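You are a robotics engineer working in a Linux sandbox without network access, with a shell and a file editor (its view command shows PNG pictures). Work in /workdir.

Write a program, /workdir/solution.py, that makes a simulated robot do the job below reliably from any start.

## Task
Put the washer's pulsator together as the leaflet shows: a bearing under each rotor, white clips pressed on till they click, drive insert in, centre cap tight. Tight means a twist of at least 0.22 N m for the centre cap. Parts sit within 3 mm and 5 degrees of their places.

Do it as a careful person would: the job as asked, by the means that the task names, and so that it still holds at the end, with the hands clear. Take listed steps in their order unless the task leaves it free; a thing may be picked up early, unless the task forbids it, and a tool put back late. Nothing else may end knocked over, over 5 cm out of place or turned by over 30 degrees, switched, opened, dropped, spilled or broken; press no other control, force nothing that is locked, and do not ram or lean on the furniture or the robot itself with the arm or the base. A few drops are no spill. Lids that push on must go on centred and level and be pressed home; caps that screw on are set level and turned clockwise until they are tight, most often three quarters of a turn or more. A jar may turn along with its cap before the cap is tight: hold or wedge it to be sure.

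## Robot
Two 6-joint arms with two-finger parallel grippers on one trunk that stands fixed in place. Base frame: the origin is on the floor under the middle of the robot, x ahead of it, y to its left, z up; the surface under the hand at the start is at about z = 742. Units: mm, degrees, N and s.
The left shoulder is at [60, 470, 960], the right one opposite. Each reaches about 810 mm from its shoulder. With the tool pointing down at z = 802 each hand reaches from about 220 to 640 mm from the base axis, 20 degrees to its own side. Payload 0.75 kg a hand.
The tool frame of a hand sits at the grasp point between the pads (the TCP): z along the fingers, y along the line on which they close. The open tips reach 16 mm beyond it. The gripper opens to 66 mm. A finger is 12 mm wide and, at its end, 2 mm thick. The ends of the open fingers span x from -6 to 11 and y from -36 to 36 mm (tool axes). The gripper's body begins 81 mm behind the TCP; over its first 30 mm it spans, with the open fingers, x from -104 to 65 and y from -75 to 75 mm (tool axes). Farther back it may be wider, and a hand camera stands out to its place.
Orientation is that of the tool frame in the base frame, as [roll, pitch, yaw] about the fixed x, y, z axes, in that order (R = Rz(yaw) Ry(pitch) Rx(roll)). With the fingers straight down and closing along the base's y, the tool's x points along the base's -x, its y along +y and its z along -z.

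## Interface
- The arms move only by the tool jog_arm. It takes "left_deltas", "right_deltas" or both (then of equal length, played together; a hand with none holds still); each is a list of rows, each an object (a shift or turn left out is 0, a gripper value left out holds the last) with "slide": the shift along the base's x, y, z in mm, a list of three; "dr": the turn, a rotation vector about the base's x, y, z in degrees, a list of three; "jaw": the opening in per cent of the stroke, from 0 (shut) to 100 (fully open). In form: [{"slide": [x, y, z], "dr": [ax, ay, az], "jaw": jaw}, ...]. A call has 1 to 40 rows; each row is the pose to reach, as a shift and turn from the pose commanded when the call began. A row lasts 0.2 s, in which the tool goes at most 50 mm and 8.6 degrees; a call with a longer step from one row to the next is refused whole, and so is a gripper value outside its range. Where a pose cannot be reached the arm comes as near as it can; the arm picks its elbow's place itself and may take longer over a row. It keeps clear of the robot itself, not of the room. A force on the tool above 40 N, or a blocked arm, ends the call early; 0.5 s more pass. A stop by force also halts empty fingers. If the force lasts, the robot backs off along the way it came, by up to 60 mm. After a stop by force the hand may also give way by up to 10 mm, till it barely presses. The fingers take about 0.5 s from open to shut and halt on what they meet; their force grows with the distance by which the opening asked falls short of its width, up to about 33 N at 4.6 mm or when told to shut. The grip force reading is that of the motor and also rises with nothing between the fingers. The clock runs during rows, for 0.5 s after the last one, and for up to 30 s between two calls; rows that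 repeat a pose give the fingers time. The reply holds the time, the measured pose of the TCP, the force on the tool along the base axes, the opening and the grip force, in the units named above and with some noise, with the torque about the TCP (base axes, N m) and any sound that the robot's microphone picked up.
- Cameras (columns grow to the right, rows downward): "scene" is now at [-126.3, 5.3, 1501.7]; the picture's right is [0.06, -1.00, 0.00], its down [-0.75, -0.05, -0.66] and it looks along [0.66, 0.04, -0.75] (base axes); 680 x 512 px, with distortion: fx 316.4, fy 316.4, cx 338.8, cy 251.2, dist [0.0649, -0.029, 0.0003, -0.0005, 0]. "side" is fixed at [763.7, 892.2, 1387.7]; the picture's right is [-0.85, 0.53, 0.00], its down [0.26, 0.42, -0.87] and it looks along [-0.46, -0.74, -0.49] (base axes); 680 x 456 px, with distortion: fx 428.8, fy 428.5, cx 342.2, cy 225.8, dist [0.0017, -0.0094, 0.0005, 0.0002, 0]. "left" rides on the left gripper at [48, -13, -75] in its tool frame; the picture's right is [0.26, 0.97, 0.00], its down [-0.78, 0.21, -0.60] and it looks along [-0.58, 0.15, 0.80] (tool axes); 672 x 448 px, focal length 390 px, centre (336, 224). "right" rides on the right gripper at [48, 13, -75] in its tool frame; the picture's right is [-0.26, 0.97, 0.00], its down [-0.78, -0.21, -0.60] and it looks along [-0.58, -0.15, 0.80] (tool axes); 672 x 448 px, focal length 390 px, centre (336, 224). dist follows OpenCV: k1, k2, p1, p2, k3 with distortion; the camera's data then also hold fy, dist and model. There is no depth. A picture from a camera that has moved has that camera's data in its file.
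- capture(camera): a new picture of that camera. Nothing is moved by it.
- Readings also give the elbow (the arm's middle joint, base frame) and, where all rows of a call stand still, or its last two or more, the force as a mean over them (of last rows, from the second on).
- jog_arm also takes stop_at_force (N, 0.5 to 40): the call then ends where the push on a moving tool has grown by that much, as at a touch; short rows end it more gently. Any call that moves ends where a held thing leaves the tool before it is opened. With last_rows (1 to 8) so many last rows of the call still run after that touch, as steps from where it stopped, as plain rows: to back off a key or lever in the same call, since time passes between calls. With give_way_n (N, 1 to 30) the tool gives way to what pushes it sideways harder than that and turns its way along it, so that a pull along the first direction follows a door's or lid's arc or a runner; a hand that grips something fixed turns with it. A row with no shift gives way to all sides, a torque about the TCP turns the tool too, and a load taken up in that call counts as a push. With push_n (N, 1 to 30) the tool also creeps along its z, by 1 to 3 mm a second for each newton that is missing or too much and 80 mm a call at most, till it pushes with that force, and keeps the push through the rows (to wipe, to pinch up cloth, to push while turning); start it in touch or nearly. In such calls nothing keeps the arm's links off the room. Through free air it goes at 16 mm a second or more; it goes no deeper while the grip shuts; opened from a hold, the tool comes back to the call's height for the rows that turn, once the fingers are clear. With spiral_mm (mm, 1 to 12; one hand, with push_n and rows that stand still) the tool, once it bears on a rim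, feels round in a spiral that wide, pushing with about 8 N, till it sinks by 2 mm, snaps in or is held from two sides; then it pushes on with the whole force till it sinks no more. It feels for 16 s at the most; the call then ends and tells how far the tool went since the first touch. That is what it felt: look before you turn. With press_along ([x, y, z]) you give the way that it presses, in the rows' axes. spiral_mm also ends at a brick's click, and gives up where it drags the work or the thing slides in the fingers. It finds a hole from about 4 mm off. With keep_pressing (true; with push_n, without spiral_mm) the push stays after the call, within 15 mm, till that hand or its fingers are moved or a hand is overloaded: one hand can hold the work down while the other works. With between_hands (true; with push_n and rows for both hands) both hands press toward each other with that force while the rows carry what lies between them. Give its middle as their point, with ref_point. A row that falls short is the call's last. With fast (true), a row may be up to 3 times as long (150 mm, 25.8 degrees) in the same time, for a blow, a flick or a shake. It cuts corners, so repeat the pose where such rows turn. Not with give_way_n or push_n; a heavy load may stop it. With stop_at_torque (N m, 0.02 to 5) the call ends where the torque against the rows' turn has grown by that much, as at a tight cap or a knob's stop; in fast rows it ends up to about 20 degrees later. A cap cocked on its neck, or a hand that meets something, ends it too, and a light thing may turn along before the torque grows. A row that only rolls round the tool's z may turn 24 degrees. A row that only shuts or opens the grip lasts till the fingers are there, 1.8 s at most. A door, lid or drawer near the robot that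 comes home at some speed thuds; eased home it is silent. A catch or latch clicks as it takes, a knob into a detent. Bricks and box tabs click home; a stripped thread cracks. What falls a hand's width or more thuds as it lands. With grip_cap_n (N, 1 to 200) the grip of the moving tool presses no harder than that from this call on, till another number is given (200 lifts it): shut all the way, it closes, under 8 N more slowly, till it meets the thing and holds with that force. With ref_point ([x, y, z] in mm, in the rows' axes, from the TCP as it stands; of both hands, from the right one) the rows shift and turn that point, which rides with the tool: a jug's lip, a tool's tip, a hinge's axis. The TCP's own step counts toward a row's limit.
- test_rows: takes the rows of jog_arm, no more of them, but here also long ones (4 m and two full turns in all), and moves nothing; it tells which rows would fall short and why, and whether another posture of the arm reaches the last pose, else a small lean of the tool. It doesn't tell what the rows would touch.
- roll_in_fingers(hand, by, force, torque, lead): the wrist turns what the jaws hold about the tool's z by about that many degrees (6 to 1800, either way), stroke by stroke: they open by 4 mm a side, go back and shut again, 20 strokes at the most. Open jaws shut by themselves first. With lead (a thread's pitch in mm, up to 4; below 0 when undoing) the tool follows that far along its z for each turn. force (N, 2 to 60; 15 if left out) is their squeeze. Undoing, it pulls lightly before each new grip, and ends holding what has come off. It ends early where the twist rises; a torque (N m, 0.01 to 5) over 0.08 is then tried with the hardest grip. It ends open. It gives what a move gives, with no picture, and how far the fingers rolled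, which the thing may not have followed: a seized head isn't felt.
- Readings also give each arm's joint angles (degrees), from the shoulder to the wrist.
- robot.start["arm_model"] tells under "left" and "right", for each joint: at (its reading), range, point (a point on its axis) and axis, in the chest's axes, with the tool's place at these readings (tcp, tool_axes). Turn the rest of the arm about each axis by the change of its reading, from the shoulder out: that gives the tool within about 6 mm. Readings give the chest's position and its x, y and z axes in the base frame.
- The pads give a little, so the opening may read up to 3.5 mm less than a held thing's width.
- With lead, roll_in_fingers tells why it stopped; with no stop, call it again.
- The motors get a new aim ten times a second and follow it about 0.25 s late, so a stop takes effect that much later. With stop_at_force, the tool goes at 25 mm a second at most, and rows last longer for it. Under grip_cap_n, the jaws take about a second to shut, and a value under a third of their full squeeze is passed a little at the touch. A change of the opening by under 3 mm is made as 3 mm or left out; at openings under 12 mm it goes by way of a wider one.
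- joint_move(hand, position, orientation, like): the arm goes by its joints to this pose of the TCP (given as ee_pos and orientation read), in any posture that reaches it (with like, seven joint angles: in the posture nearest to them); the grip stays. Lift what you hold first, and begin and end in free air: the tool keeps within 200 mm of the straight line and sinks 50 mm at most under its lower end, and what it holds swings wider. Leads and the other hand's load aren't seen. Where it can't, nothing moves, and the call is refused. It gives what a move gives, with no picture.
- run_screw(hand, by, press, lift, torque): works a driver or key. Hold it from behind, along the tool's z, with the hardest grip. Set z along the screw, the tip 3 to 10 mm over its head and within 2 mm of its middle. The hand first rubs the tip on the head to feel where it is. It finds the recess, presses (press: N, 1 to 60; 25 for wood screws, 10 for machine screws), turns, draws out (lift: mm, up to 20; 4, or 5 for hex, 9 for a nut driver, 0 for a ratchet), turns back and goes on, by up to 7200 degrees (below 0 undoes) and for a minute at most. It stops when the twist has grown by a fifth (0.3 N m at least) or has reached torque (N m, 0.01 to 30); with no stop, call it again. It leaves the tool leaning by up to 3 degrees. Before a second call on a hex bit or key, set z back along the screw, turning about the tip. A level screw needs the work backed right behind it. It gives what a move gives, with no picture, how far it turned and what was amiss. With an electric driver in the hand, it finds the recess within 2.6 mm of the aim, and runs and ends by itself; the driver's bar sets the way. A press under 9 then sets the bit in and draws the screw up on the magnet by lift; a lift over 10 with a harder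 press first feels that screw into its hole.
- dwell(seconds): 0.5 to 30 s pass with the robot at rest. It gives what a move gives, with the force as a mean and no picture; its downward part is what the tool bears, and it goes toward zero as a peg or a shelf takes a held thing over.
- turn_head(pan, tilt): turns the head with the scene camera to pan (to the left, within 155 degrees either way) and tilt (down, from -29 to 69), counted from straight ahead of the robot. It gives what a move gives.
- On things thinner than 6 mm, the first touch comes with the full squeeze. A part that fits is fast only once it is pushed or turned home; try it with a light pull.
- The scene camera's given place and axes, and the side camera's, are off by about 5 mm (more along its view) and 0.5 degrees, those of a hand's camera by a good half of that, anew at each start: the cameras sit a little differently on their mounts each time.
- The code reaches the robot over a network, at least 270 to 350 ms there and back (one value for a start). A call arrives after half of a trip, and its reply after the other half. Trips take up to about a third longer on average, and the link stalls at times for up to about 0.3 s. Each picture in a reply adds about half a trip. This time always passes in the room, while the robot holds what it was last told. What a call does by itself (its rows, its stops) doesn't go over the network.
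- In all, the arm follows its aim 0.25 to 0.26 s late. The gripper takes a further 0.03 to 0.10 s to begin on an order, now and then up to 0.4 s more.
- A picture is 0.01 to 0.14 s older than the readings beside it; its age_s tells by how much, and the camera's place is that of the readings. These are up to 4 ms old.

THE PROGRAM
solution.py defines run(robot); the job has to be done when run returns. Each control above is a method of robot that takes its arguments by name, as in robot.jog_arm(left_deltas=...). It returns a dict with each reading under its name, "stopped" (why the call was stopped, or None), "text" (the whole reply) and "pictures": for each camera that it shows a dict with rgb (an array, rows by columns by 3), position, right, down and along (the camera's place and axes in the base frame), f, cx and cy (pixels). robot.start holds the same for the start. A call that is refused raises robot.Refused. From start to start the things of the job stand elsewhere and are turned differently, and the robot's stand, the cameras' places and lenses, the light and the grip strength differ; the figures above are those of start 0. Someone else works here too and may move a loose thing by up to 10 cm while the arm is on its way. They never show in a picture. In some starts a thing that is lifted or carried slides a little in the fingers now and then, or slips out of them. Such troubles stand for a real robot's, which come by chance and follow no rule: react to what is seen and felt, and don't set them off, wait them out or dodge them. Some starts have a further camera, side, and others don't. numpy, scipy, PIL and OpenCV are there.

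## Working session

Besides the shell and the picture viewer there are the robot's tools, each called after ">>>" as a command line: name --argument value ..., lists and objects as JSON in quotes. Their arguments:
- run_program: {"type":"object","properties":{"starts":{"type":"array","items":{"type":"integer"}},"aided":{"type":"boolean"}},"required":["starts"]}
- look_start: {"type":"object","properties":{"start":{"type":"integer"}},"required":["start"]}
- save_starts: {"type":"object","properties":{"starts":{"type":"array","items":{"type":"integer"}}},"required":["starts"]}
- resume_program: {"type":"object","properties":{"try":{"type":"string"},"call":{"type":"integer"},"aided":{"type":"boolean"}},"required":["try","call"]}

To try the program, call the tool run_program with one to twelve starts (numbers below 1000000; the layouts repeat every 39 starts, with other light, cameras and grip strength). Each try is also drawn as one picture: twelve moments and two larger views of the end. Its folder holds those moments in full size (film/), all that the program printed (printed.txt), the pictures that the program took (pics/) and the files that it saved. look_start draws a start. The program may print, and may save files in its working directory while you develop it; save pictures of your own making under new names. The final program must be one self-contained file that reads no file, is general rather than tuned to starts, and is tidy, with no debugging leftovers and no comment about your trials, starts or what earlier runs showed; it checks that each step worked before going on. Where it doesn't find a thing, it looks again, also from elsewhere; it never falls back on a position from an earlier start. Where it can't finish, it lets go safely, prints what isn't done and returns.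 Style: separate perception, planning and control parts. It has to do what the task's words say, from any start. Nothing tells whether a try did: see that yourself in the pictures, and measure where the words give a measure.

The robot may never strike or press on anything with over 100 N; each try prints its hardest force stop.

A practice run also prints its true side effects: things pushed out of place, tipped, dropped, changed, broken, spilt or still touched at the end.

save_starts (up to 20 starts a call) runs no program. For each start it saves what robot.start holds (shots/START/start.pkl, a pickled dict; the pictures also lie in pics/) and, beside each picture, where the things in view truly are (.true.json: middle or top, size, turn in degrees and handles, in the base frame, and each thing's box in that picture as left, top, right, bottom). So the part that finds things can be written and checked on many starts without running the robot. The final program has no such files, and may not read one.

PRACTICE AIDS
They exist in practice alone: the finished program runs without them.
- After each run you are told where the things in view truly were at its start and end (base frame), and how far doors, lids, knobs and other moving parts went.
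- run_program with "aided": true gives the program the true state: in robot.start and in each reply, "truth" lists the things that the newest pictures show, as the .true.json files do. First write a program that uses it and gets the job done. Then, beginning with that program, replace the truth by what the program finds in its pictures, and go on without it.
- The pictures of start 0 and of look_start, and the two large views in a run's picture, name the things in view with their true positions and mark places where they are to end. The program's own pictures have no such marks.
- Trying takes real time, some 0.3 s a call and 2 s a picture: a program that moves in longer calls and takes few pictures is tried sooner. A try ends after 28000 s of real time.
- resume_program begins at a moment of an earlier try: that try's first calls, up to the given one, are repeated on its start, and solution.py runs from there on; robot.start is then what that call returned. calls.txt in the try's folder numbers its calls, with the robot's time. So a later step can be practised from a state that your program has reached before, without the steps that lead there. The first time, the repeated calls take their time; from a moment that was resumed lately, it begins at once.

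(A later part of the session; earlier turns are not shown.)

>>> run_program --starts '[120,132,141,125,131,135,137,138,139,140,142,143]' --aided true

```text
start 120: the program ran to its end; ended at 2688 s after 1170 calls; force stops 0; side effects: none; picture: runs/036_start120/film.png
truly, at the start (base frame, mm): rotor bearing middle [430.0, 222.0, 767.0], turned -91.0 degrees; small rotor middle [397.0, 425.0, 770.0], turned 179.0 degrees; rotor bearing middle [520.0, 220.0, 767.0], turned -91.0 degrees; small rotor middle [568.0, 311.0, 770.0], turned -27.0 degrees; rotor bearing middle [610.0, 218.0, 767.0], turned -91.0 degrees; small rotor middle [587.0, 414.0, 770.0], turned 9.0 degrees; drive insert middle [600.0, -308.0, 773.0], turned -93.0 degrees; rotor clip middle [365.0, -296.0, 765.0], turned -118.0 degrees; rotor clip middle [324.0, -354.0, 753.0], turned -42.0 degrees; rotor clip middle [711.0, 151.0, 753.0], turned 23.0 degrees; centre cap middle [564.0, -380.0, 774.0], turned 164.0 degrees; pulsator disc middle [524.0, 5.0, 792.0], turned -91.0 degrees; pulsator parts board middle [524.0, 5.0, 760.0], turned -91.0 degrees
truly, at the end (base frame, mm): rotor bearing middle [449.0, -47.0, 789.0], turned 56.0 degrees; small rotor middle [585.0, 22.0, 804.0], turned -18.0 degrees; rotor bearing middle [456.0, 105.0, 789.0], turned 42.0 degrees; small rotor middle [456.0, 105.0, 804.0], turned -142.0 degrees; rotor bearing middle [585.0, 23.0, 789.0], turned -32.0 degrees; small rotor middle [449.0, -48.0, 804.0], turned -69.0 degrees; drive insert middle [497.0, 27.0, 799.0], turned -93.0 degrees; rotor clip middle [585.0, 23.0, 822.0], turned 1.0 degrees; rotor clip middle [456.0, 105.0, 822.0], turned 17.0 degrees; rotor clip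 middle [711.0, 151.0, 753.0], turned 23.0 degrees; centre cap middle [497.0, 27.0, 802.0], turned 85.0 degrees
Stopped: no clip was found within reach. Not done: right clip.

start 132: the program ran to its end; ended at 2587 s after 1199 calls; force stops 0; side effects: none; picture: runs/036_start132/film.png
truly, at the start (base frame, mm): rotor bearing middle [459.0, 203.0, 758.0], turned -95.0 degrees; small rotor middle [382.0, 228.0, 756.0], turned 101.0 degrees; rotor bearing middle [549.0, 195.0, 758.0], turned -95.0 degrees; small rotor middle [509.0, 374.0, 761.0], turned 73.0 degrees; rotor bearing middle [638.0, 187.0, 758.0], turned -95.0 degrees; small rotor middle [603.0, 257.0, 761.0], turned -22.0 degrees; drive insert middle [470.0, -230.0, 764.0], turned -47.0 degrees; rotor clip middle [639.0, -225.0, 756.0], turned 77.0 degrees; rotor clip middle [349.0, -238.0, 749.0], turned 120.0 degrees; rotor clip middle [522.0, -274.0, 756.0], turned 175.0 degrees; centre cap middle [374.0, -375.0, 765.0], turned 177.0 degrees; pulsator disc middle [539.0, -20.0, 783.0], turned -95.0 degrees; pulsator parts board middle [539.0, -20.0, 751.0], turned -95.0 degrees
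truly, at the end (base frame, mm): small rotor middle [597.0, -52.0, 795.0], turned 77.0 degrees; small rotor middle [456.0, -109.0, 795.0], turned -85.0 degrees; small rotor middle [478.0, 41.0, 795.0], turned -108.0 degrees; rotor clip middle [456.0, -109.0, 813.0], turned 72.0 degrees; rotor clip middle [478.0, 42.0, 813.0], turned -69.0 degrees; rotor clip middle [597.0, -52.0, 813.0], turned -117.0 degrees; centre cap middle [510.0, -40.0, 793.0], turned -16.0 degrees

start 141: the program ran to its end; ended at 3015 s after 1450 calls; force stops 0; side effects: none; picture: runs/036_start141/film.png
truly, at the start (base frame, mm): rotor bearing middle [492.0, 266.0, 767.0], turned -85.0 degrees; small rotor middle [459.0, 328.0, 770.0], turned 100.0 degrees; rotor bearing middle [582.0, 273.0, 767.0], turned -85.0 degrees; small rotor middle [607.0, 358.0, 770.0], turned 28.0 degrees; rotor bearing middle [671.0, 281.0, 767.0], turned -85.0 degrees; small rotor middle [733.0, 459.0, 770.0], turned 103.0 degrees; drive insert middle [429.0, -110.0, 761.0], turned -117.0 degrees; rotor clip middle [666.0, -210.0, 766.0], turned -176.0 degrees; rotor clip middle [410.0, 87.0, 754.0], turned 177.0 degrees; rotor clip middle [558.0, -200.0, 766.0], turned -180.0 degrees; centre cap middle [597.0, -262.0, 775.0], turned 169.0 degrees; pulsator disc middle [609.0, 60.0, 793.0], turned -85.0 degrees; pulsator parts board middle [609.0, 60.0, 760.0], turned -85.0 degrees
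truly, at the end (base frame, mm): small rotor middle [664.0, 81.0, 805.0], turned 176.0 degrees; small rotor middle [526.0, 148.0, 804.0], turned 1.0 degrees; small rotor middle [538.0, -4.0, 804.0], turned 46.0 degrees; rotor clip middle [537.0, -4.0, 822.0], turned -100.0 degrees; rotor clip middle [663.0, 82.0, 822.0], turned -163.0 degrees; rotor clip middle [526.0, 148.0, 822.0], turned -145.0 degrees; centre cap middle [575.0, 75.0, 803.0], turned 80.0 degrees

start 125: the program ran to its end; ended at 2467 s after 1122 calls; force stops 0; side effects: none; picture: runs/036_start125/film.png
truly, at the start (base frame, mm): rotor bearing middle [403.0, 207.0, 753.0], turned -100.0 degrees; small rotor middle [346.0, 273.0, 753.0], turned 67.0 degrees; rotor bearing middle [492.0, 191.0, 753.0], turned -100.0 degrees; small rotor middle [364.0, 395.0, 752.0], turned 136.0 degrees; rotor bearing middle [580.0, 175.0, 753.0], turned -100.0 degrees; small rotor middle [553.0, 358.0, 756.0], turned -107.0 degrees; drive insert middle [610.0, -237.0, 742.0], turned 68.0 degrees; rotor clip middle [626.0, -81.0, 739.0], turned 120.0 degrees; rotor clip middle [262.0, -46.0, 739.0], turned 129.0 degrees; rotor clip middle [516.0, -360.0, 751.0], turned 80.0 degrees; centre cap middle [567.0, -293.0, 760.0], turned -99.0 degrees; pulsator disc middle [463.0, -22.0, 778.0], turned -100.0 degrees; pulsator parts board middle [463.0, -22.0, 746.0], turned -100.0 degrees
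truly, at the end (base frame, mm): rotor bearing middle [407.0, 47.0, 775.0], turned -26.0 degrees; small rotor middle [408.0, 47.0, 790.0], turned 157.0 degrees; rotor bearing middle [518.0, -58.0, 775.0], turned -25.0 degrees; small rotor middle [518.0, -58.0, 790.0], turned 21.0 degrees; rotor bearing middle [371.0, -101.0, 775.0], turned -59.0 degrees; small rotor middle [371.0, -102.0, 790.0], turned -79.0 degrees; drive insert middle [432.0, -37.0, 785.0], turned -104.0 degrees; rotor clip middle [371.0, -101.0, 808.0], turned 61.0 degrees; rotor clip middle [407.0, 47.0, 808.0], turned 7.0 degrees; rotor clip middle [518.0, -58.0, 808.0], turned -85.0 degrees; centre cap middle [432.0, -37.0, 788.0], turned -71.0 degrees

start 131: the program ran to its end; ended at 1830 s after 876 calls; force stops 0; side effects: none; picture: runs/036_start131/film.png
truly, at the start (base frame, mm): rotor bearing middle [316.0, 221.0, 757.0], turned -79.0 degrees; small rotor middle [257.0, 334.0, 760.0], turned 139.0 degrees; rotor bearing middle [404.0, 238.0, 757.0], turned -79.0 degrees; small rotor middle [473.0, 470.0, 757.0], turned -11.0 degrees; rotor bearing middle [492.0, 255.0, 757.0], turned -79.0 degrees; small rotor middle [491.0, 363.0, 760.0], turned 33.0 degrees; drive insert middle [292.0, -102.0, 746.0], turned -176.0 degrees; rotor clip middle [635.0, -337.0, 755.0], turned -89.0 degrees; rotor clip middle [585.0, -203.0, 755.0], turned 160.0 degrees; rotor clip middle [505.0, -334.0, 755.0], turned 19.0 degrees; centre cap middle [397.0, -272.0, 764.0], turned -149.0 degrees; pulsator disc middle [455.0, 29.0, 782.0], turned -79.0 degrees; pulsator parts board middle [455.0, 29.0, 750.0], turned -79.0 degrees; pulsator leaflet middle [782.0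, 112.0, 869.0], turned -92.0 degrees
truly, at the end (base frame, mm): small rotor middle [399.0, 96.0, 794.0], turned 148.0 degrees; small rotor middle [424.0, -54.0, 794.0], turned 24.0 degrees; small rotor middle [542.0, 42.0, 794.0], turned 162.0 degrees; rotor clip middle [399.0, 97.0, 812.0], turned -125.0 degrees; rotor clip middle [424.0, -54.0, 812.0], turned 94.0 degrees; rotor clip middle [542.0, 43.0, 812.0], turned -31.0 degrees; centre cap middle [455.0, 29.0, 792.0], turned 11.0 degrees

start 135: the program ran to its end; ended at 2119 s after 1032 calls; force stops 0; side effects: none; picture: runs/036_start135/film.png
truly, at the start (base frame, mm): rotor bearing middle [438.0, 297.0, 764.0], turned -100.0 degrees; small rotor middle [369.0, 339.0, 762.0], turned -57.0 degrees; rotor bearing middle [526.0, 282.0, 764.0], turned -100.0 degrees; small rotor middle [668.0, 472.0, 765.0], turned -147.0 degrees; rotor bearing middle [615.0, 266.0, 764.0], turned -100.0 degrees; small rotor middle [497.0, 371.0, 767.0], turned 153.0 degrees; drive insert middle [413.0, -382.0, 753.0], turned -8.0 degrees; rotor clip middle [658.0, -138.0, 750.0], turned 35.0 degrees; rotor clip middle [387.0, -111.0, 762.0], turned 3.0 degrees; rotor clip middle [318.0, -101.0, 762.0], turned -11.0 degrees; centre cap middle [533.0, -220.0, 771.0], turned 42.0 degrees; pulsator disc middle [500.0, 68.0, 789.0], turned -100.0 degrees; pulsator parts board middle [500.0, 68.0, 757.0], turned -100.0 degrees; teal t-shirt middle [714.0, -332.0, 773.0], its own corners (two of the hem, then the upper outer ends) [[770.0, -326.0, 745.0], [747.0, -385.0, 745.0], [705.0, -432.0, 745.0], [672.0, -309.0, 744.0]], the middle of its top edge [709.0, -386.0, 771.0], 21% lying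 open
truly, at the end (base frame, mm): small rotor middle [471.0, 150.0, 801.0], turned -4.0 degrees; small rotor middle [443.0, 1.0, 801.0], turned 60.0 degrees; small rotor middle [587.0, 52.0, 801.0], turned -67.0 degrees; drive insert middle [500.0, 68.0, 796.0], turned 139.0 degrees; rotor clip middle [443.0, 1.0, 819.0], turned 39.0 degrees; rotor clip middle [471.0, 151.0, 819.0], turned -81.0 degrees; rotor clip middle [587.0, 52.0, 819.0], turned 52.0 degrees; centre cap middle [500.0, 68.0, 799.0], turned -60.0 degrees
drive insert: the drive insert has turned too far in the fingers

start 137: the program ran to its end; ended at 2415 s after 1240 calls; force stops 1, the hardest at 41 N; side effects: none; picture: runs/036_start137/film.png
truly, at the start (base frame, mm): rotor bearing middle [422.0, 137.0, 769.0], turned -94.0 degrees; small rotor middle [478.0, 329.0, 772.0], turned 58.0 degrees; rotor bearing middle [511.0, 131.0, 769.0], turned -94.0 degrees; small rotor middle [348.0, 253.0, 767.0], turned 164.0 degrees; rotor bearing middle [601.0, 125.0, 769.0], turned -94.0 degrees; small rotor middle [343.0, 158.0, 767.0], turned 178.0 degrees; drive insert middle [534.0, -431.0, 775.0], turned -147.0 degrees; rotor clip middle [574.0, -296.0, 767.0], turned -8.0 degrees; rotor clip middle [580.0, -356.0, 767.0], turned 158.0 degrees; rotor clip middle [594.0, -445.0, 767.0], turned -36.0 degrees; centre cap middle [492.0, -294.0, 776.0], turned -97.0 degrees; pulsator disc middle [506.0, -84.0, 794.0], turned -94.0 degrees; pulsator parts board middle [506.0, -84.0, 762.0], turned -94.0 degrees
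truly, at the end (base frame, mm): small rotor middle [470.0, -4.0, 806.0], turned -68.0 degrees; small rotor middle [455.0, -154.0, 806.0], turned -69.0 degrees; small rotor middle [595.0, -92.0, 806.0], turned 173.0 degrees; rotor clip middle [470.0, -3.0, 824.0], turned -98.0 degrees; rotor clip middle [455.0, -155.0, 824.0], turned -19.0 degrees; rotor clip middle [594.0, -92.0, 824.0], turned 91.0 degrees; centre cap middle [506.0, -83.0, 804.0], turned 118.0 degrees
right bearing: the right arm stopped: stopped in row 4 (right hand): the force on the tool passed its limit at 41 N (the readings are from after the stop); the commanded pose is now the measured one
left clip: the clip is no longer where it was

start 138: the program ran to its end; ended at 1800 s after 879 calls; force stops 0; side effects: none; picture: runs/036_start138/film.png
truly, at the start (base frame, mm): rotor bearing middle [431.0, 264.0, 752.0], turned -102.0 degrees; small rotor middle [429.0, 473.0, 755.0], turned 162.0 degrees; rotor bearing middle [520.0, 246.0, 752.0], turned -102.0 degrees; small rotor middle [673.0, 283.0, 755.0], turned 167.0 degrees; rotor bearing middle [608.0, 228.0, 752.0], turned -102.0 degrees; small rotor middle [706.0, 407.0, 755.0], turned -119.0 degrees; drive insert middle [529.0, -246.0, 758.0], turned -79.0 degrees; rotor clip middle [256.0, -105.0, 738.0], turned -173.0 degrees; rotor clip middle [340.0, -207.0, 750.0], turned -107.0 degrees; rotor clip middle [595.0, -207.0, 750.0], turned 13.0 degrees; centre cap middle [381.0, -340.0, 759.0], turned -68.0 degrees; pulsator disc middle [486.0, 34.0, 777.0], turned -102.0 degrees; pulsator parts board middle [486.0, 34.0, 745.0], turned -102.0 degrees; teal t-shirt middle [687.0, -373.0, 761.0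], its own corners (two of the hem, then the upper outer ends) [[744.0, -369.0, 733.0], [719.0, -428.0, 733.0], [675.0, -473.0, 733.0], [646.0, -348.0, 732.0]], the middle of its top edge [681.0, -427.0, 759.0], 21% lying open
truly, at the end (base frame, mm): rotor bearing middle [572.0, 14.0, 774.0], turned -13.0 degrees; small rotor middle [461.0, 118.0, 789.0], turned 135.0 degrees; rotor bearing middle [460.0, 118.0, 774.0], turned 36.0 degrees; small rotor middle [572.0, 14.0, 789.0], turned 123.0 degrees; rotor bearing middle [426.0, -31.0, 774.0], turned -100.0 degrees; small rotor middle [427.0, -31.0, 789.0], turned 139.0 degrees; drive insert middle [486.0, 34.0, 784.0], turned -103.0 degrees; rotor clip middle [460.0, 118.0, 807.0], turned 174.0 degrees; rotor clip middle [426.0, -31.0, 807.0], turned 165.0 degrees; rotor clip middle [572.0, 14.0, 807.0], turned 60.0 degrees; centre cap middle [486.0, 34.0, 787.0], turned 69.0 degrees

start 139: the program ran to its end; ended at 2307 s after 1030 calls; force stops 0; side effects: none; picture: runs/036_start139/film.png
truly, at the start (base frame, mm): rotor bearing middle [389.0, 366.0, 760.0], turned -90.0 degrees; small rotor middle [346.0, 510.0, 763.0], turned -109.0 degrees; rotor bearing middle [479.0, 366.0, 760.0], turned -90.0 degrees; small rotor middle [465.0, 563.0, 763.0], turned -83.0 degrees; rotor bearing middle [569.0, 367.0, 760.0], turned -90.0 degrees; small rotor middle [606.0, 549.0, 763.0], turned 84.0 degrees; drive insert middle [403.0, -243.0, 766.0], turned -115.0 degrees; rotor clip middle [649.0, -126.0, 758.0], turned -177.0 degrees; rotor clip middle [301.0, -235.0, 746.0], turned -130.0 degrees; rotor clip middle [306.0, -157.0, 746.0], turned -144.0 degrees; centre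 cap middle [410.0, -129.0, 767.0], turned 66.0 degrees; pulsator disc middle [490.0, 151.0, 785.0], turned -90.0 degrees; pulsator parts board middle [490.0, 151.0, 753.0], turned -90.0 degrees
truly, at the end (base frame, mm): small rotor middle [579.0, 150.0, 797.0], turned 86.0 degrees; small rotor middle [445.0, 76.0, 797.0], turned 66.0 degrees; small rotor middle [448.0, 228.0, 797.0], turned -47.0 degrees; rotor clip middle [448.0, 229.0, 815.0], turned 136.0 degrees; rotor clip middle [445.0, 76.0, 815.0], turned 57.0 degrees; rotor clip middle [578.0, 150.0, 815.0], turned -57.0 degrees; centre cap middle [490.0, 152.0, 795.0], turned -44.0 degrees
drive insert: the right arm stopped: stopped in row 21 (right hand): the held thing left the tool; the commanded pose is now the measured one
drive insert: the left arm stopped: stopped in row 6 (left hand): the held thing left the tool; the commanded pose is now the measured one
far bearing: the left arm stopped: stopped in row 6 (left hand): the held thing left the tool; the commanded pose is now the measured one

start 140: the program ran to its end; ended at 1872 s after 897 calls; force stops 0; side effects: none; picture: runs/036_start140/film.png
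truly, at the start (base frame, mm): rotor bearing middle [409.0, 241.0, 753.0], turned -87.0 degrees; small rotor middle [372.0, 387.0, 756.0], turned 13.0 degrees; rotor bearing middle [499.0, 245.0, 753.0], turned -87.0 degrees; small rotor middle [466.0, 401.0, 756.0], turned -27.0 degrees; rotor bearing middle [589.0, 250.0, 753.0], turned -87.0 degrees; small rotor middle [676.0, 367.0, 753.0], turned 17.0 degrees; drive insert middle [599.0, -216.0, 759.0], turned -178.0 degrees; rotor clip middle [495.0, -342.0, 752.0], turned 138.0 degrees; rotor clip middle [681.0, -269.0, 752.0], turned -19.0 degrees; rotor clip middle [578.0, -136.0, 752.0], turned 170.0 degrees; centre cap middle [359.0, -236.0, 757.0], turned 87.0 degrees; pulsator disc middle [519.0, 31.0, 779.0], turned -87.0 degrees; pulsator parts board middle [519.0, 31.0, 746.0], turned -87.0 degrees
truly, at the end (base frame, mm): small rotor middle [473.0, 106.0, 790.0], turned 45.0 degrees; small rotor middle [607.0, 33.0, 790.0], turned 71.0 degrees; small rotor middle [477.0, -46.0, 790.0], turned -64.0 degrees; rotor clip middle [607.0, 33.0, 808.0], turned 126.0 degrees; rotor clip middle [473.0, 106.0, 808.0], turned 58.0 degrees; rotor clip middle [477.0, -46.0, 808.0], turned 110.0 degrees; centre cap middle [519.0, 31.0, 789.0], turned -84.0 degrees

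start 142: the program ran to its end; ended at 2228 s after 1119 calls; force stops 0; side effects: none; picture: runs/036_start142/film.png
truly, at the start (base frame, mm): rotor bearing middle [400.0, 344.0, 768.0], turned -83.0 degrees; small rotor middle [659.0, 516.0, 766.0], turned -67.0 degrees; rotor bearing middle [489.0, 356.0, 768.0], turned -83.0 degrees; small rotor middle [470.0, 435.0, 771.0], turned 44.0 degrees; rotor bearing middle [578.0, 367.0, 768.0], turned -83.0 degrees; small rotor middle [651.0, 368.0, 771.0], turned -105.0 degrees; drive insert middle [423.0, -145.0, 774.0], turned -87.0 degrees; rotor clip middle [582.0, -182.0, 767.0], turned 46.0 degrees; rotor clip middle [447.0, -49.0, 767.0], turned -79.0 degrees; rotor clip middle [344.0, 47.0, 755.0], turned -132.0 degrees; centre cap middle [684.0, -222.0, 776.0], turned 43.0 degrees; pulsator disc middle [526.0, 144.0, 794.0], turned -83.0 degrees; pulsator parts board middle [526.0, 144.0, 761.0], turned -83.0 degrees
truly, at the end (base frame, mm): small rotor middle [493.0, 62.0, 805.0], turned -155.0 degrees; small rotor middle [614.0, 155.0, 806.0], turned -82.0 degrees; small rotor middle [473.0, 214.0, 806.0], turned 112.0 degrees; rotor clip middle [492.0, 63.0, 824.0], turned 113.0 degrees; rotor clip middle [473.0, 214.0, 824.0], turned -41.0 degrees; rotor clip middle [614.0, 155.0, 824.0], turned -168.0 degrees; centre cap middle [527.0, 144.0, 804.0], turned -101.0 degrees

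start 143: the program ran to its end; ended at 2153 s after 1005 calls; force stops 0; side effects: none; picture: runs/036_start143/film.png
truly, at the start (base frame, mm): rotor bearing middle [390.0, 267.0, 754.0], turned -93.0 degrees; small rotor middle [494.0, 344.0, 757.0], turned 54.0 degrees; rotor bearing middle [480.0, 261.0, 754.0], turned -93.0 degrees; small rotor middle [315.0, 390.0, 752.0], turned 141.0 degrees; rotor bearing middle [570.0, 256.0, 754.0], turned -93.0 degrees; small rotor middle [609.0, 400.0, 757.0], turned 107.0 degrees; drive insert middle [285.0, -1.0, 748.0], turned -42.0 degrees; rotor clip middle [288.0, -242.0, 741.0], turned 48.0 degrees; rotor clip middle [525.0, -374.0, 753.0], turned -114.0 degrees; rotor clip middle [461.0, -334.0, 753.0], turned 89.0 degrees; centre cap middle [540.0, -260.0, 762.0], turned -67.0 degrees; pulsator disc middle [477.0, 46.0, 779.0], turned -93.0 degrees; pulsator parts board middle [477.0, 46.0, 747.0], turned -93.0 degrees
truly, at the end (base frame, mm): small rotor middle [566.0, 40.0, 791.0], turned -99.0 degrees; small rotor middle [429.0, -27.0, 791.0], turned -66.0 degrees; small rotor middle [439.0, 125.0, 791.0], turned -31.0 degrees; rotor clip middle [429.0, -27.0, 809.0], turned 115.0 degrees; rotor clip middle [565.0, 41.0, 809.0], turned -15.0 degrees; rotor clip middle [439.0, 125.0, 809.0], turned -140.0 degrees; centre cap middle [478.0, 46.0, 789.0], turned 33.0 degrees
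```

```bash
cd /workdir; python3 dev/res.py 036 0 | cut -c1-170
```

```text
120(L3) 1169 RESULT ['right clip'] 2679.9 snaps 2 miss 0 strokes 7 moved 3 xfers 12 ['right clip:[132, 75, 30, 0]']
125(L8) 1121 RESULT [] 2460.6 snaps 3 miss 3 strokes 4 moved 2 xfers 14 []
131(L14) 875 RESULT [] 1823.0 snaps 3 miss 0 strokes 5 moved 1 xfers 12 []
132(L15) 1198 RESULT [] 2580.4 snaps 3 miss 2 strokes 5 moved 2 xfers 14 []
135(L18) 1031 RESULT [] 2113.0 snaps 3 miss 1 strokes 6 moved 2 xfers 12 []
137(L20) 1239 RESULT [] 2408.4 snaps 3 miss 2 strokes 12 moved 2 xfers 12 []
138(L21) 878 RESULT [] 1793.7 snaps 3 miss 0 strokes 6 moved 2 xfers 11 []
139(L22) 1029 RESULT [] 2300.3 snaps 3 miss 0 strokes 5 moved 4 xfers 16 []
140(L23) 896 RESULT [] 1864.2 snaps 3 miss 0 strokes 4 moved 2 xfers 12 []
141(L24) 1449 RESULT [] 3008.1 snaps 3 miss 2 strokes 8 moved 4 xfers 14 []
142(L25) 1118 RESULT [] 2219.0 snaps 3 miss 1 strokes 8 moved 2 xfers 12 []
143(L26) 1004 RESULT [] 2145.4 snaps 3 miss 0 strokes 8 moved 1 xfers 11 []
```

```bash
cd /workdir && ls && cat dev/build.sh && wc -l src/*.py && sh dev/build.sh final && wc -l solution.py && sed -n 1,420p solution.py
```

```text
__pycache__
dev
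pics
runs
shots
solution.py
src
start0
tmp
#!/bin/sh
# build.sh final | build.sh [harness files]
cd /workdir
if [ "$1" = final ]; then cat src/*.py | grep -v '#dev$' > solution.py; else cat src/*.py dev/common.py "$@" > solution.py; fi
python3 -m py_compile solution.py && wc -l solution.py
  177 src/00_head.py
  188 src/10_camera.py
  125 src/15_outline.py
   61 src/20_calib.py
   77 src/25_parts.py
  146 src/30_find.py
  387 src/40_plan.py
  189 src/60_arm.py
  160 src/70_work.py
  383 src/80_fit.py
 1893 total
1867 solution.py
1867 solution.py
"""Assembles a washer's pulsator in the leaflet's order: insert, cap, bearings, rotors, clips.

Units are mm, degrees and N. The file has four parts: geometry, perception, planning, control.
"""
from contextlib import suppress
from dataclasses import dataclass, replace
from functools import cached_property
from itertools import product

import cv2
import numpy as np
from scipy import ndimage
from scipy.optimize import least_squares
from scipy.spatial import ConvexHull, cKDTree

# ======================================================================================
# Geometry
# ======================================================================================

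X, Y, Z = np.eye(3)


def norm(v):
    return float(np.linalg.norm(v))


def unit(v):
    return np.asarray(v, float) / max(norm(v), 1e-12)


def rot(vector):
    """Rotation matrix of a rotation vector."""
    return cv2.Rodrigues(np.radians(np.asarray(vector, float)))[0]


def rotvec(matrix):
    """Rotation vector of a rotation matrix."""
    skew = np.array([matrix[2, 1] - matrix[1, 2], matrix[0, 2] - matrix[2, 0], matrix[1, 0] - matrix[0, 1]])
    if np.trace(matrix) < -0.99:
        return np.degrees(cv2.Rodrigues(matrix)[0].ravel())
    return unit(skew) * np.degrees(np.arctan2(norm(skew), np.trace(matrix) - 1))


def angle_between(a, b):
    return float(np.degrees(np.arctan2(norm(np.cross(a, b)), np.dot(a, b))))


def swing(a, b):
    """The smallest rotation that takes direction a to direction b."""
    axis = np.cross(a, b)
    return rot((unit(axis) if norm(axis) > 1e-9 else X) * angle_between(a, b))


def heading(v):
    return float(np.degrees(np.arctan2(v[1], v[0])))


def wrap(angle, period=360.0):
    return (angle + period / 2) % period - period / 2


def circle(radius, z, count=48, first=0.0):
    a = np.radians(first) + np.arange(count) * 2 * np.pi / count
    return np.column_stack([radius * np.cos(a), radius * np.sin(a), np.full(count, float(z))])


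class Pose:
    """A rigid frame: origin p and axes R (columns)."""

    def __init__(self, p=(0, 0, 0), R=None):
        self.p = np.array(p, float)
        self.R = np.eye(3) if R is None else R

    def __matmul__(self, other):
        if isinstance(other, Pose):
            return Pose(self.p + self.R @ other.p, self.R @ other.R)
        return np.asarray(other, float) @ self.R.T + self.p

    @property
    def axis(self):
        return self.R[:, 2]

    def inverse(self):
        return Pose(-self.R.T @ self.p, self.R.T)

    def shifted(self, shift):
        return Pose(self.p + shift, self.R)

    def turned(self, R, about):
        return Pose(about + R @ (self.p - about), R @ self.R)

    def spun(self, angle):
        """Turned about its own axis."""
        return Pose(self.p, self.R @ rot(Z * angle))

    def toward(self, other, share):
        return Pose(self.p + share * (other.p - self.p), rot(share * rotvec(other.R @ self.R.T)) @ self.R)

    def gap_to(self, other):
        """Distance and angle to another pose."""
        return norm(other.p - self.p), norm(rotvec(other.R @ self.R.T))


# The arms: waist, shoulder, elbow, forearm roll, wrist pitch and tool roll.
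SIDES = ("left", "right")
SHOULDER = {"left": np.array([60.0, 470.0, 960.0]), "right": np.array([60.0, -470.0, 960.0])}
UPPER_ARM, UPPER_ARM_CRANK, FOREARM, HAND = 305.7, 11.31, 299.9, 199.8
STROKE = 66.0
FINGERTIPS = np.array([3.4, 0.0, 16.0])


def finger_section(back):
    """Bounds of a finger that far behind its tip: least and greatest x, inner and outer y beyond the opening."""
    return -1.5 - 0.357 * back, 8.3 + 0.204 * back, 0.098 * back, 2.1 + 0.433 * back


def outside_finger(points, finger, opening):
    """How far points of the tool's frame lie outside each of the five faces of a finger (1 or -1)."""
    back = FINGERTIPS[2] - points[..., 2]
    x, y = points[..., 0], finger * points[..., 1] - opening / 2
    low, high, inner, outer = finger_section(back)
    return np.stack([-back, low - x, x - high, inner - y, y - outer], -1)


def forward(side, q, with_jacobian=False):
    """Tool pose at joint angles q; the Jacobian is per radian."""
    waist = rot(Z * q[0])
    elbow = SHOULDER[side] + waist @ rot(Y * (q[1] + UPPER_ARM_CRANK))[:, 2] * UPPER_ARM
    forearm = waist @ rot(Y * (q[1] + q[2]))
    wrist = elbow + forearm[:, 2] * FOREARM
    hand = forearm @ rot(Z * q[3]) @ rot(Y * q[4])
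    tool = Pose(wrist + hand[:, 2] * HAND, hand @ rot(Z * q[5]))
    if not with_jacobian:
        return tool
    axes = np.array([Z, waist[:, 1], waist[:, 1], forearm[:, 2], hand[:, 1], hand[:, 2]])
    pivots = np.array([SHOULDER[side], SHOULDER[side], elbow, wrist, wrist, wrist])
    return tool, np.vstack([np.cross(axes, tool.p - pivots).T, axes.T])


def stretch(side, tool):
    """Distance from the shoulder to the wrist."""
    return norm(tool.p - tool.axis * HAND - SHOULDER[side])


def inverse(side, tool):
    """Joint angles for a tool pose, elbow up; beyond the reach, those of the stretched arm."""
    wrist = tool.p - tool.axis * HAND - SHOULDER[side]
    span = max(10.0, min(norm(wrist), UPPER_ARM + FOREARM - 1e-3))
    slope = angle_between(Z, wrist)
    upper = np.degrees(np.arccos((UPPER_ARM ** 2 + span ** 2 - FOREARM ** 2) / (2 * UPPER_ARM * span)))
    lower = np.degrees(np.arccos((FOREARM ** 2 + span ** 2 - UPPER_ARM ** 2) / (2 * FOREARM * span)))
    m = (rot(Z * heading(wrist)) @ rot(Y * (slope + lower))).T @ tool.R
    return np.array([heading(wrist), slope - upper - UPPER_ARM_CRANK, upper + lower + UPPER_ARM_CRANK,
                     heading(m[:, 2]), angle_between(Z, m[:, 2]), heading([-m[2, 0], m[2, 1]])])


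def hand_axes(facing, lean):
    """Tool axes with the fingers closing level: the camera faces that way, and the fingers lean out that way."""
    return rot(Z * facing) @ rot(Y * (180 - lean))


# The disc's frame: origin in the middle of its dotted face, x through a peg.
DISC_RADIUS = 140.0
BOARD_TOP, BENCH_TOP = -28.0, -40.0
BOARD_HALF = np.array([160.0, 420.0])
BOARD_PINS = np.array([(x, 215.0, BOARD_TOP) for x in (-100.0, -10.0, 80.0)])
PEGS = circle(88.0, 0.0, 3)
PEG_SHOULDER, PEG_TOP = 30.0, 36.0
HUB_TOP = 12.7
RIBS = np.array([rot(Z * angle) @ (x, y, np.interp(x, (38, 115, 135), (6, 23, 14)))
                 for angle in (60, 180, 300) for x in range(38, 136, 4) for y in (-4, 4)])


def ground_level(points, margin=0.0):
    """Height of bench, board or disc under points of the disc's frame."""
    level = np.where((np.abs(points[..., :2]) < BOARD_HALF + margin).all(-1), BOARD_TOP, BENCH_TOP)
    return np.where(np.hypot(points[..., 0], points[..., 1]) < DISC_RADIUS + margin, 0.0, level)


# ======================================================================================
# Perception
# ======================================================================================

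class View:
    """A picture with the pose of its camera (axes: right, down, along); for a hand's, also of tool and fingers."""

    def __init__(self, picture, pose=None, tool=None, opening=None):
        self.picture, self.tool, self.opening = picture, tool, opening
        self.rgb = picture["rgb"]
        if pose is None:
            u, _, vt = np.linalg.svd(np.column_stack([picture[k] for k in ("right", "down", "along")]))
            pose = Pose(picture["position"], u @ vt)
        self.pose = pose
        self.focal = np.array([picture["f"], picture.get("fy", picture["f"])], float)
        self.centre = np.array([picture["cx"], picture["cy"]], float) - 0.5
        self.bulge = tuple(picture.get("dist", (0.0, 0.0)))[:2]

    def at(self, pose):
        return View(self.picture, pose)

    def project(self, points):
        local = (points - self.pose.p) @ self.pose.R
        u = local[..., :2] / np.maximum(local[..., 2:], 1.0)
        if any(self.bulge):
            r2 = np.minimum((u ** 2).sum(-1, keepdims=True), 2.6)
            u = u * (1 + self.bulge[0] * r2 + self.bulge[1] * r2 ** 2)
        return u * self.focal + self.centre

    def rays(self, pixels):
        """Lines of sight through pixels of a picture without distortion."""
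        u = (np.asarray(pixels, float) - self.centre) / self.focal
        return np.concatenate([u, np.ones_like(u[..., :1])], -1) @ self.pose.R.T

    def on_level(self, pixels, z):
        rays = self.rays(pixels)
        return self.pose.p + rays * (z - self.pose.p[2]) / np.minimum(rays[..., 2:], -1e-3)

    def inside(self, pixels, margin=0.0):
        return ((pixels >= margin) & (pixels <= np.array(self.rgb.shape[1::-1]) - 1 - margin)).all(-1)

    def shows(self, points):
        """Which points lie in the picture and not behind a finger."""
        shown = self.inside(self.project(points), 3.0)
        if self.tool is None:
            return shown
        eye, local = self.tool.inverse() @ self.pose.p, self.tool.inverse() @ points
        for finger in (1, -1):
            near, far = (outside_finger(end, finger, self.opening) - 0.6 for end in (eye, local))
            crossing = near / (near - far + 1e-9)
            enters = np.where(near > far, crossing, 0).max(-1)
            leaves = np.where(near > far, 1, crossing).min(-1)
            shown &= enters >= leaves
        return shown

    @cached_property
    def tones(self):
        """Lightness and two colour differences on a logarithmic scale."""
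        logs = np.log(cv2.GaussianBlur(self.rgb.astype(np.float32), (0, 0), 0.8) + 25)
        return logs @ np.float32([[0.33, 0.6, -0.5], [0.34, 0, 1], [0.33, -0.6, -0.5]])

    @cached_property
    def edges(self):
        """Sharp edges as vectors up to length one, pointing at twice the angle of the edge's normal."""
        fine = self.tones - cv2.GaussianBlur(self.tones, (0, 0), 4)
        gx, gy, fx, fy = (cv2.Sobel(image, -1, i, 1 - i, scale=1 / 8) for image in (self.tones, fine) for i in (1, 0))
        power = np.maximum((gx * fx + gy * fy).sum(2), 0)
        scale = power / (power + 0.016 ** 2) / ((gx * gx + gy * gy).sum(2) + 1e-9)
        return np.dstack([(gx * gx - gy * gy).sum(2), 2 * (gx * gy).sum(2)]) * scale[..., None]


def sample(image, pixels):
    """The image's values on a two-dimensional array of pixel positions."""
    pixels = np.clip(pixels, -1e4, 1e4).astype(np.float32)
    return cv2.remap(image, pixels, None, cv2.INTER_LINEAR, borderMode=cv2.BORDER_REPLICATE)


def disk(diameter):
    return cv2.getStructuringElement(cv2.MORPH_ELLIPSE, (int(diameter) | 1,) * 2)


# ---- The disc ------------------------------------------------------------------------

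def dot_pattern():
    """The drain holes in the disc's face: eight rings, left blank around the ribs and pegs."""
    dots = np.vstack([circle(46 + 11.5 * ring, 0.0, count, 60.0)
                      for ring, count in enumerate((24, 30, 39, 45, 51, 57, 63, 72))])
    off_rib = np.radians(wrap(np.degrees(np.arctan2(dots[:, 1], dots[:, 0])) - 60, 120))
    from_rib = np.hypot(dots[:, 0], dots[:, 1]) * np.abs(np.sin(off_rib))
    return dots[(from_rib > 17) & (cKDTree(PEGS).query(dots)[0] > 38)]


DOTS = dot_pattern()
DOT_TREE = cKDTree(DOTS)


def spot_disc(view, height):
    """Rough pose of the disc in an overview, as a white round on an oblong of wood; or None."""
    cell = 5.0
    gx, gy = np.meshgrid(np.arange(0, 1100, cell), np.arange(-1000, 1000, cell), indexing="ij")
    pixels = view.project(np.dstack([gx, gy, np.full_like(gx, height)]))
    top = sample(view.rgb, pixels).astype(np.float32) * view.inside(pixels)[..., None]
    warmth = (top[..., 0] - top[..., 2]) / (top.max(2) + 20)
    wood = np.clip((warmth - 0.14) / 0.12, 0, 1) * (top[..., 0] > 110)
    white = (1 - wood) * np.clip((top.min(2) - 110) / 70, 0, 1)
    face = disk(2 * DISC_RADIUS / cell).astype(np.float32)
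    whiteness = cv2.filter2D(white, -1, face / face.sum())
    kx, ky = np.mgrid[-95:96, -95:96] * cell
    best = (0.0, None)
    for yaw in np.arange(-60, 60, 1.5):
        local = np.dstack([kx, ky]) @ rot(Z * yaw)[:2, :2]
        beyond = (np.abs(local) - BOARD_HALF * 0.96).max(2)
        middle = np.hypot(kx, ky) < DISC_RADIUS
        board = (beyond < 0) & ~middle
        kernel = (board - 0.5 * ((beyond > 10) & (beyond < 40)) - 2.0 * middle) / board.sum()
        score = cv2.filter2D(wood, -1, kernel.astype(np.float32)) * whiteness
        at = np.unravel_index(score.argmax(), score.shape)
        if score[at] > best[0]:
            best = (score[at], Pose([gx[at], gy[at], height], rot(Z * yaw)))
    return best[1] if best[0] > 0.2 else None


def find_dots(rgb):
    """Middles of small dark spots on a light ground."""
    grey = cv2.GaussianBlur(rgb.astype(np.float32).mean(2), (0, 0), 0.8)
    ground = cv2.morphologyEx(grey, cv2.MORPH_CLOSE, np.ones((21, 21), np.uint8))
    depth = (1 - grey / np.maximum(ground, 1)) * (ground > 70)
    found = np.empty((0, 2))
    for level in (0.3, 0.14):
        count, labels, boxes, _ = cv2.connectedComponentsWithStats((depth > level).astype(np.uint8))
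        x, y, w, h, area = boxes.T
        keep = np.flatnonzero((area >= 4) & (np.maximum(w, h) <= 24) & (area >= 0.5 * w * h) & (x > 1) & (y > 1)
                              & (x + w < rgb.shape[1] - 1) & (y + h < rgb.shape[0] - 1))
        if len(keep):
            new = np.array(ndimage.center_of_mass(depth - level + 0.02, labels, keep))[:, ::-1]
            found = np.vstack([found, new[cKDTree(found).query(new)[0] > 4] if len(found) else new])
    return found


def _camera_from_dots(view, pixels, dots, guess, doubt):
    """Gauss-Newton steps for the camera's pose, drawn lightly toward the guess."""
    pose, u = view.pose, (pixels - view.centre) / view.focal
    pull = np.diag(np.repeat([1 / doubt, 300 / doubt], 3) ** 2) * (0.5 / view.focal[0]) ** 2
    for _ in range(2):
        local = pose.inverse() @ dots
        x, y, w, o = local[:, 0] / local[:, 2], local[:, 1] / local[:, 2], 1 / local[:, 2], np.zeros(len(dots))
        jac = np.vstack([np.column_stack([-w, o, x * w, x * y, -1 - x * x, y]),
                         np.column_stack([o, -w, y * w, 1 + y * y, -x * y, -x])])
        back = pose.inverse() @ guess
        step = np.linalg.solve(jac.T @ jac + pull, jac.T @ np.r_[u[:, 0] - x, u[:, 1] - y]
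                               + pull @ np.r_[back.p, np.radians(rotvec(back.R))])
        pose = pose @ Pose(step[:3], rot(np.degrees(step[3:])))
    return view.at(pose)


def camera_over_disc(view, disc, doubt):
    """The hand camera's pose in the disc's frame, from the dots; or None.

    doubt (mm) is how far the disc may appear from where the view's pose would put it.
    """
    guess = view.at(disc.inverse() @ view.pose)
    pixels = find_dots(view.rgb)
    pixels = pixels[np.linalg.norm(guess.on_level(pixels, 0.0), axis=1) < DISC_RADIUS + doubt]
    if len(pixels) < 12:
        return None
    flat = guess.on_level(pixels, 0.0)
    irregular = np.abs(cKDTree(flat).query(flat, 4)[0][:, 1:] - 11.8).max(1)
    fits = []
    for seed in np.argsort(irregular + np.linalg.norm(flat - guess.pose.p, axis=1) / 100)[:12:3]:
        spread = np.linalg.norm(flat - flat[seed], axis=1)
        for match in DOT_TREE.query_ball_point(flat[seed], doubt):
            fit = guess.at(guess.pose.shifted(DOTS[match] - flat[seed]))
            for radius, slack in ((26, 3), (40, 3), (60, 3), (100, 3), (160, 2.5), (400, 2), (400, 1), (400, 0.5)):
                miss, nearest = DOT_TREE.query(fit.on_level(pixels, 0.0))
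                good = (miss < slack) & (spread < radius)
                if good.sum() < 4:
                    break
                fit = _camera_from_dots(fit, pixels[good], DOTS[nearest[good]], guess.pose, doubt / 2)
            else:
                fits.append((int(good.sum()) + 3 * (fit.pose.gap_to(guess.pose)[0] < 5), fit.pose))
    if not fits:
        return None
    count, pose = max(fits, key=lambda fit: fit[0])
    rival = max((n for n, other in fits if pose.gap_to(other)[0] > 4), default=0)
    lead = 1.0 if pose.gap_to(guess.pose)[0] < 5 else 1.3
    return pose if count >= max(14, lead * rival, 0.3 * len(pixels)) else None


# ---- Outlines ------------------------------------------------------------------------

def straight_edge(a, b, faces=(None, None), sharp=True, spacing=2.5):
    """Short pieces of an edge, each a row: middle, run, the normals of its two faces, and whether it is sharp."""
    count = max(1, round(norm(b - a) / spacing))
    normals = [np.zeros(3) if face is None else face for face in faces]
    return [np.r_[a + (i + 0.5) / count * (b - a), (b - a) / count, normals[0], normals[1], sharp]
            for i in range(count)]


def turned_edges(profile, creases, sides=36):
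    """Edges of a solid turned from a profile of (radius, z); those not named as creases show only in silhouette."""
    rings = np.array([circle(radius, z, sides) for radius, z in profile])
    ahead = np.roll(rings, -1, 1)
    faces = np.cross(ahead[:-1] - rings[1:], ahead[1:] - rings[:-1])
    faces = np.concatenate([[np.tile(-Z, (sides, 1))], faces / np.linalg.norm(faces, axis=2, keepdims=True),
                            [np.tile(Z, (sides, 1))]])
    pieces = []
    for i, k in np.ndindex(len(rings), sides):
        pieces += straight_edge(rings[i, k], ahead[i, k], faces[i:i + 2, k], i in creases)
        if i:
            pieces += straight_edge(rings[i - 1, k], rings[i, k], faces[i, [k - 1, k]], sides <= 6)
    return pieces


def hole_edge(radius, z, face):
    rim = circle(radius, z, 20)
    return [piece for k in range(20) for piece in straight_edge(rim[k - 1], rim[k], (face, face))]


class Outline:
    """The edges of a solid, to be matched with pictures."""

    def __init__(self, pieces):
        self.pieces = np.array(pieces)
        self.points, self.runs, self.face_a, self.face_b, sharp = np.split(self.pieces, [3, 6, 9, 12], 1)
        self.sharp = sharp[:, 0] > 0

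    def above(self, level):
        return Outline(self.pieces[self.points[:, 2] > level])

    def trace(self, view, pose):
        """The pieces that a view shows: their points, pixels, normals in the picture and lengths in pixels."""
        sight = pose.inverse() @ view.pose.p - self.points
        a, b = (sight * self.face_a).sum(1) >= 0, (sight * self.face_b).sum(1) >= 0
        facing = (a != b) | (a & self.sharp)
        points, runs = pose @ self.points[facing], self.runs[facing] @ pose.R.T
        shown = view.shows(points)
        pixels = view.project(points[shown])
        along = view.project(points[shown] + runs[shown]) - pixels
        lengths = np.linalg.norm(along, axis=1) + 1e-9
        return points[shown], pixels, along[:, ::-1] * (1, -1) / lengths[:, None], lengths
```

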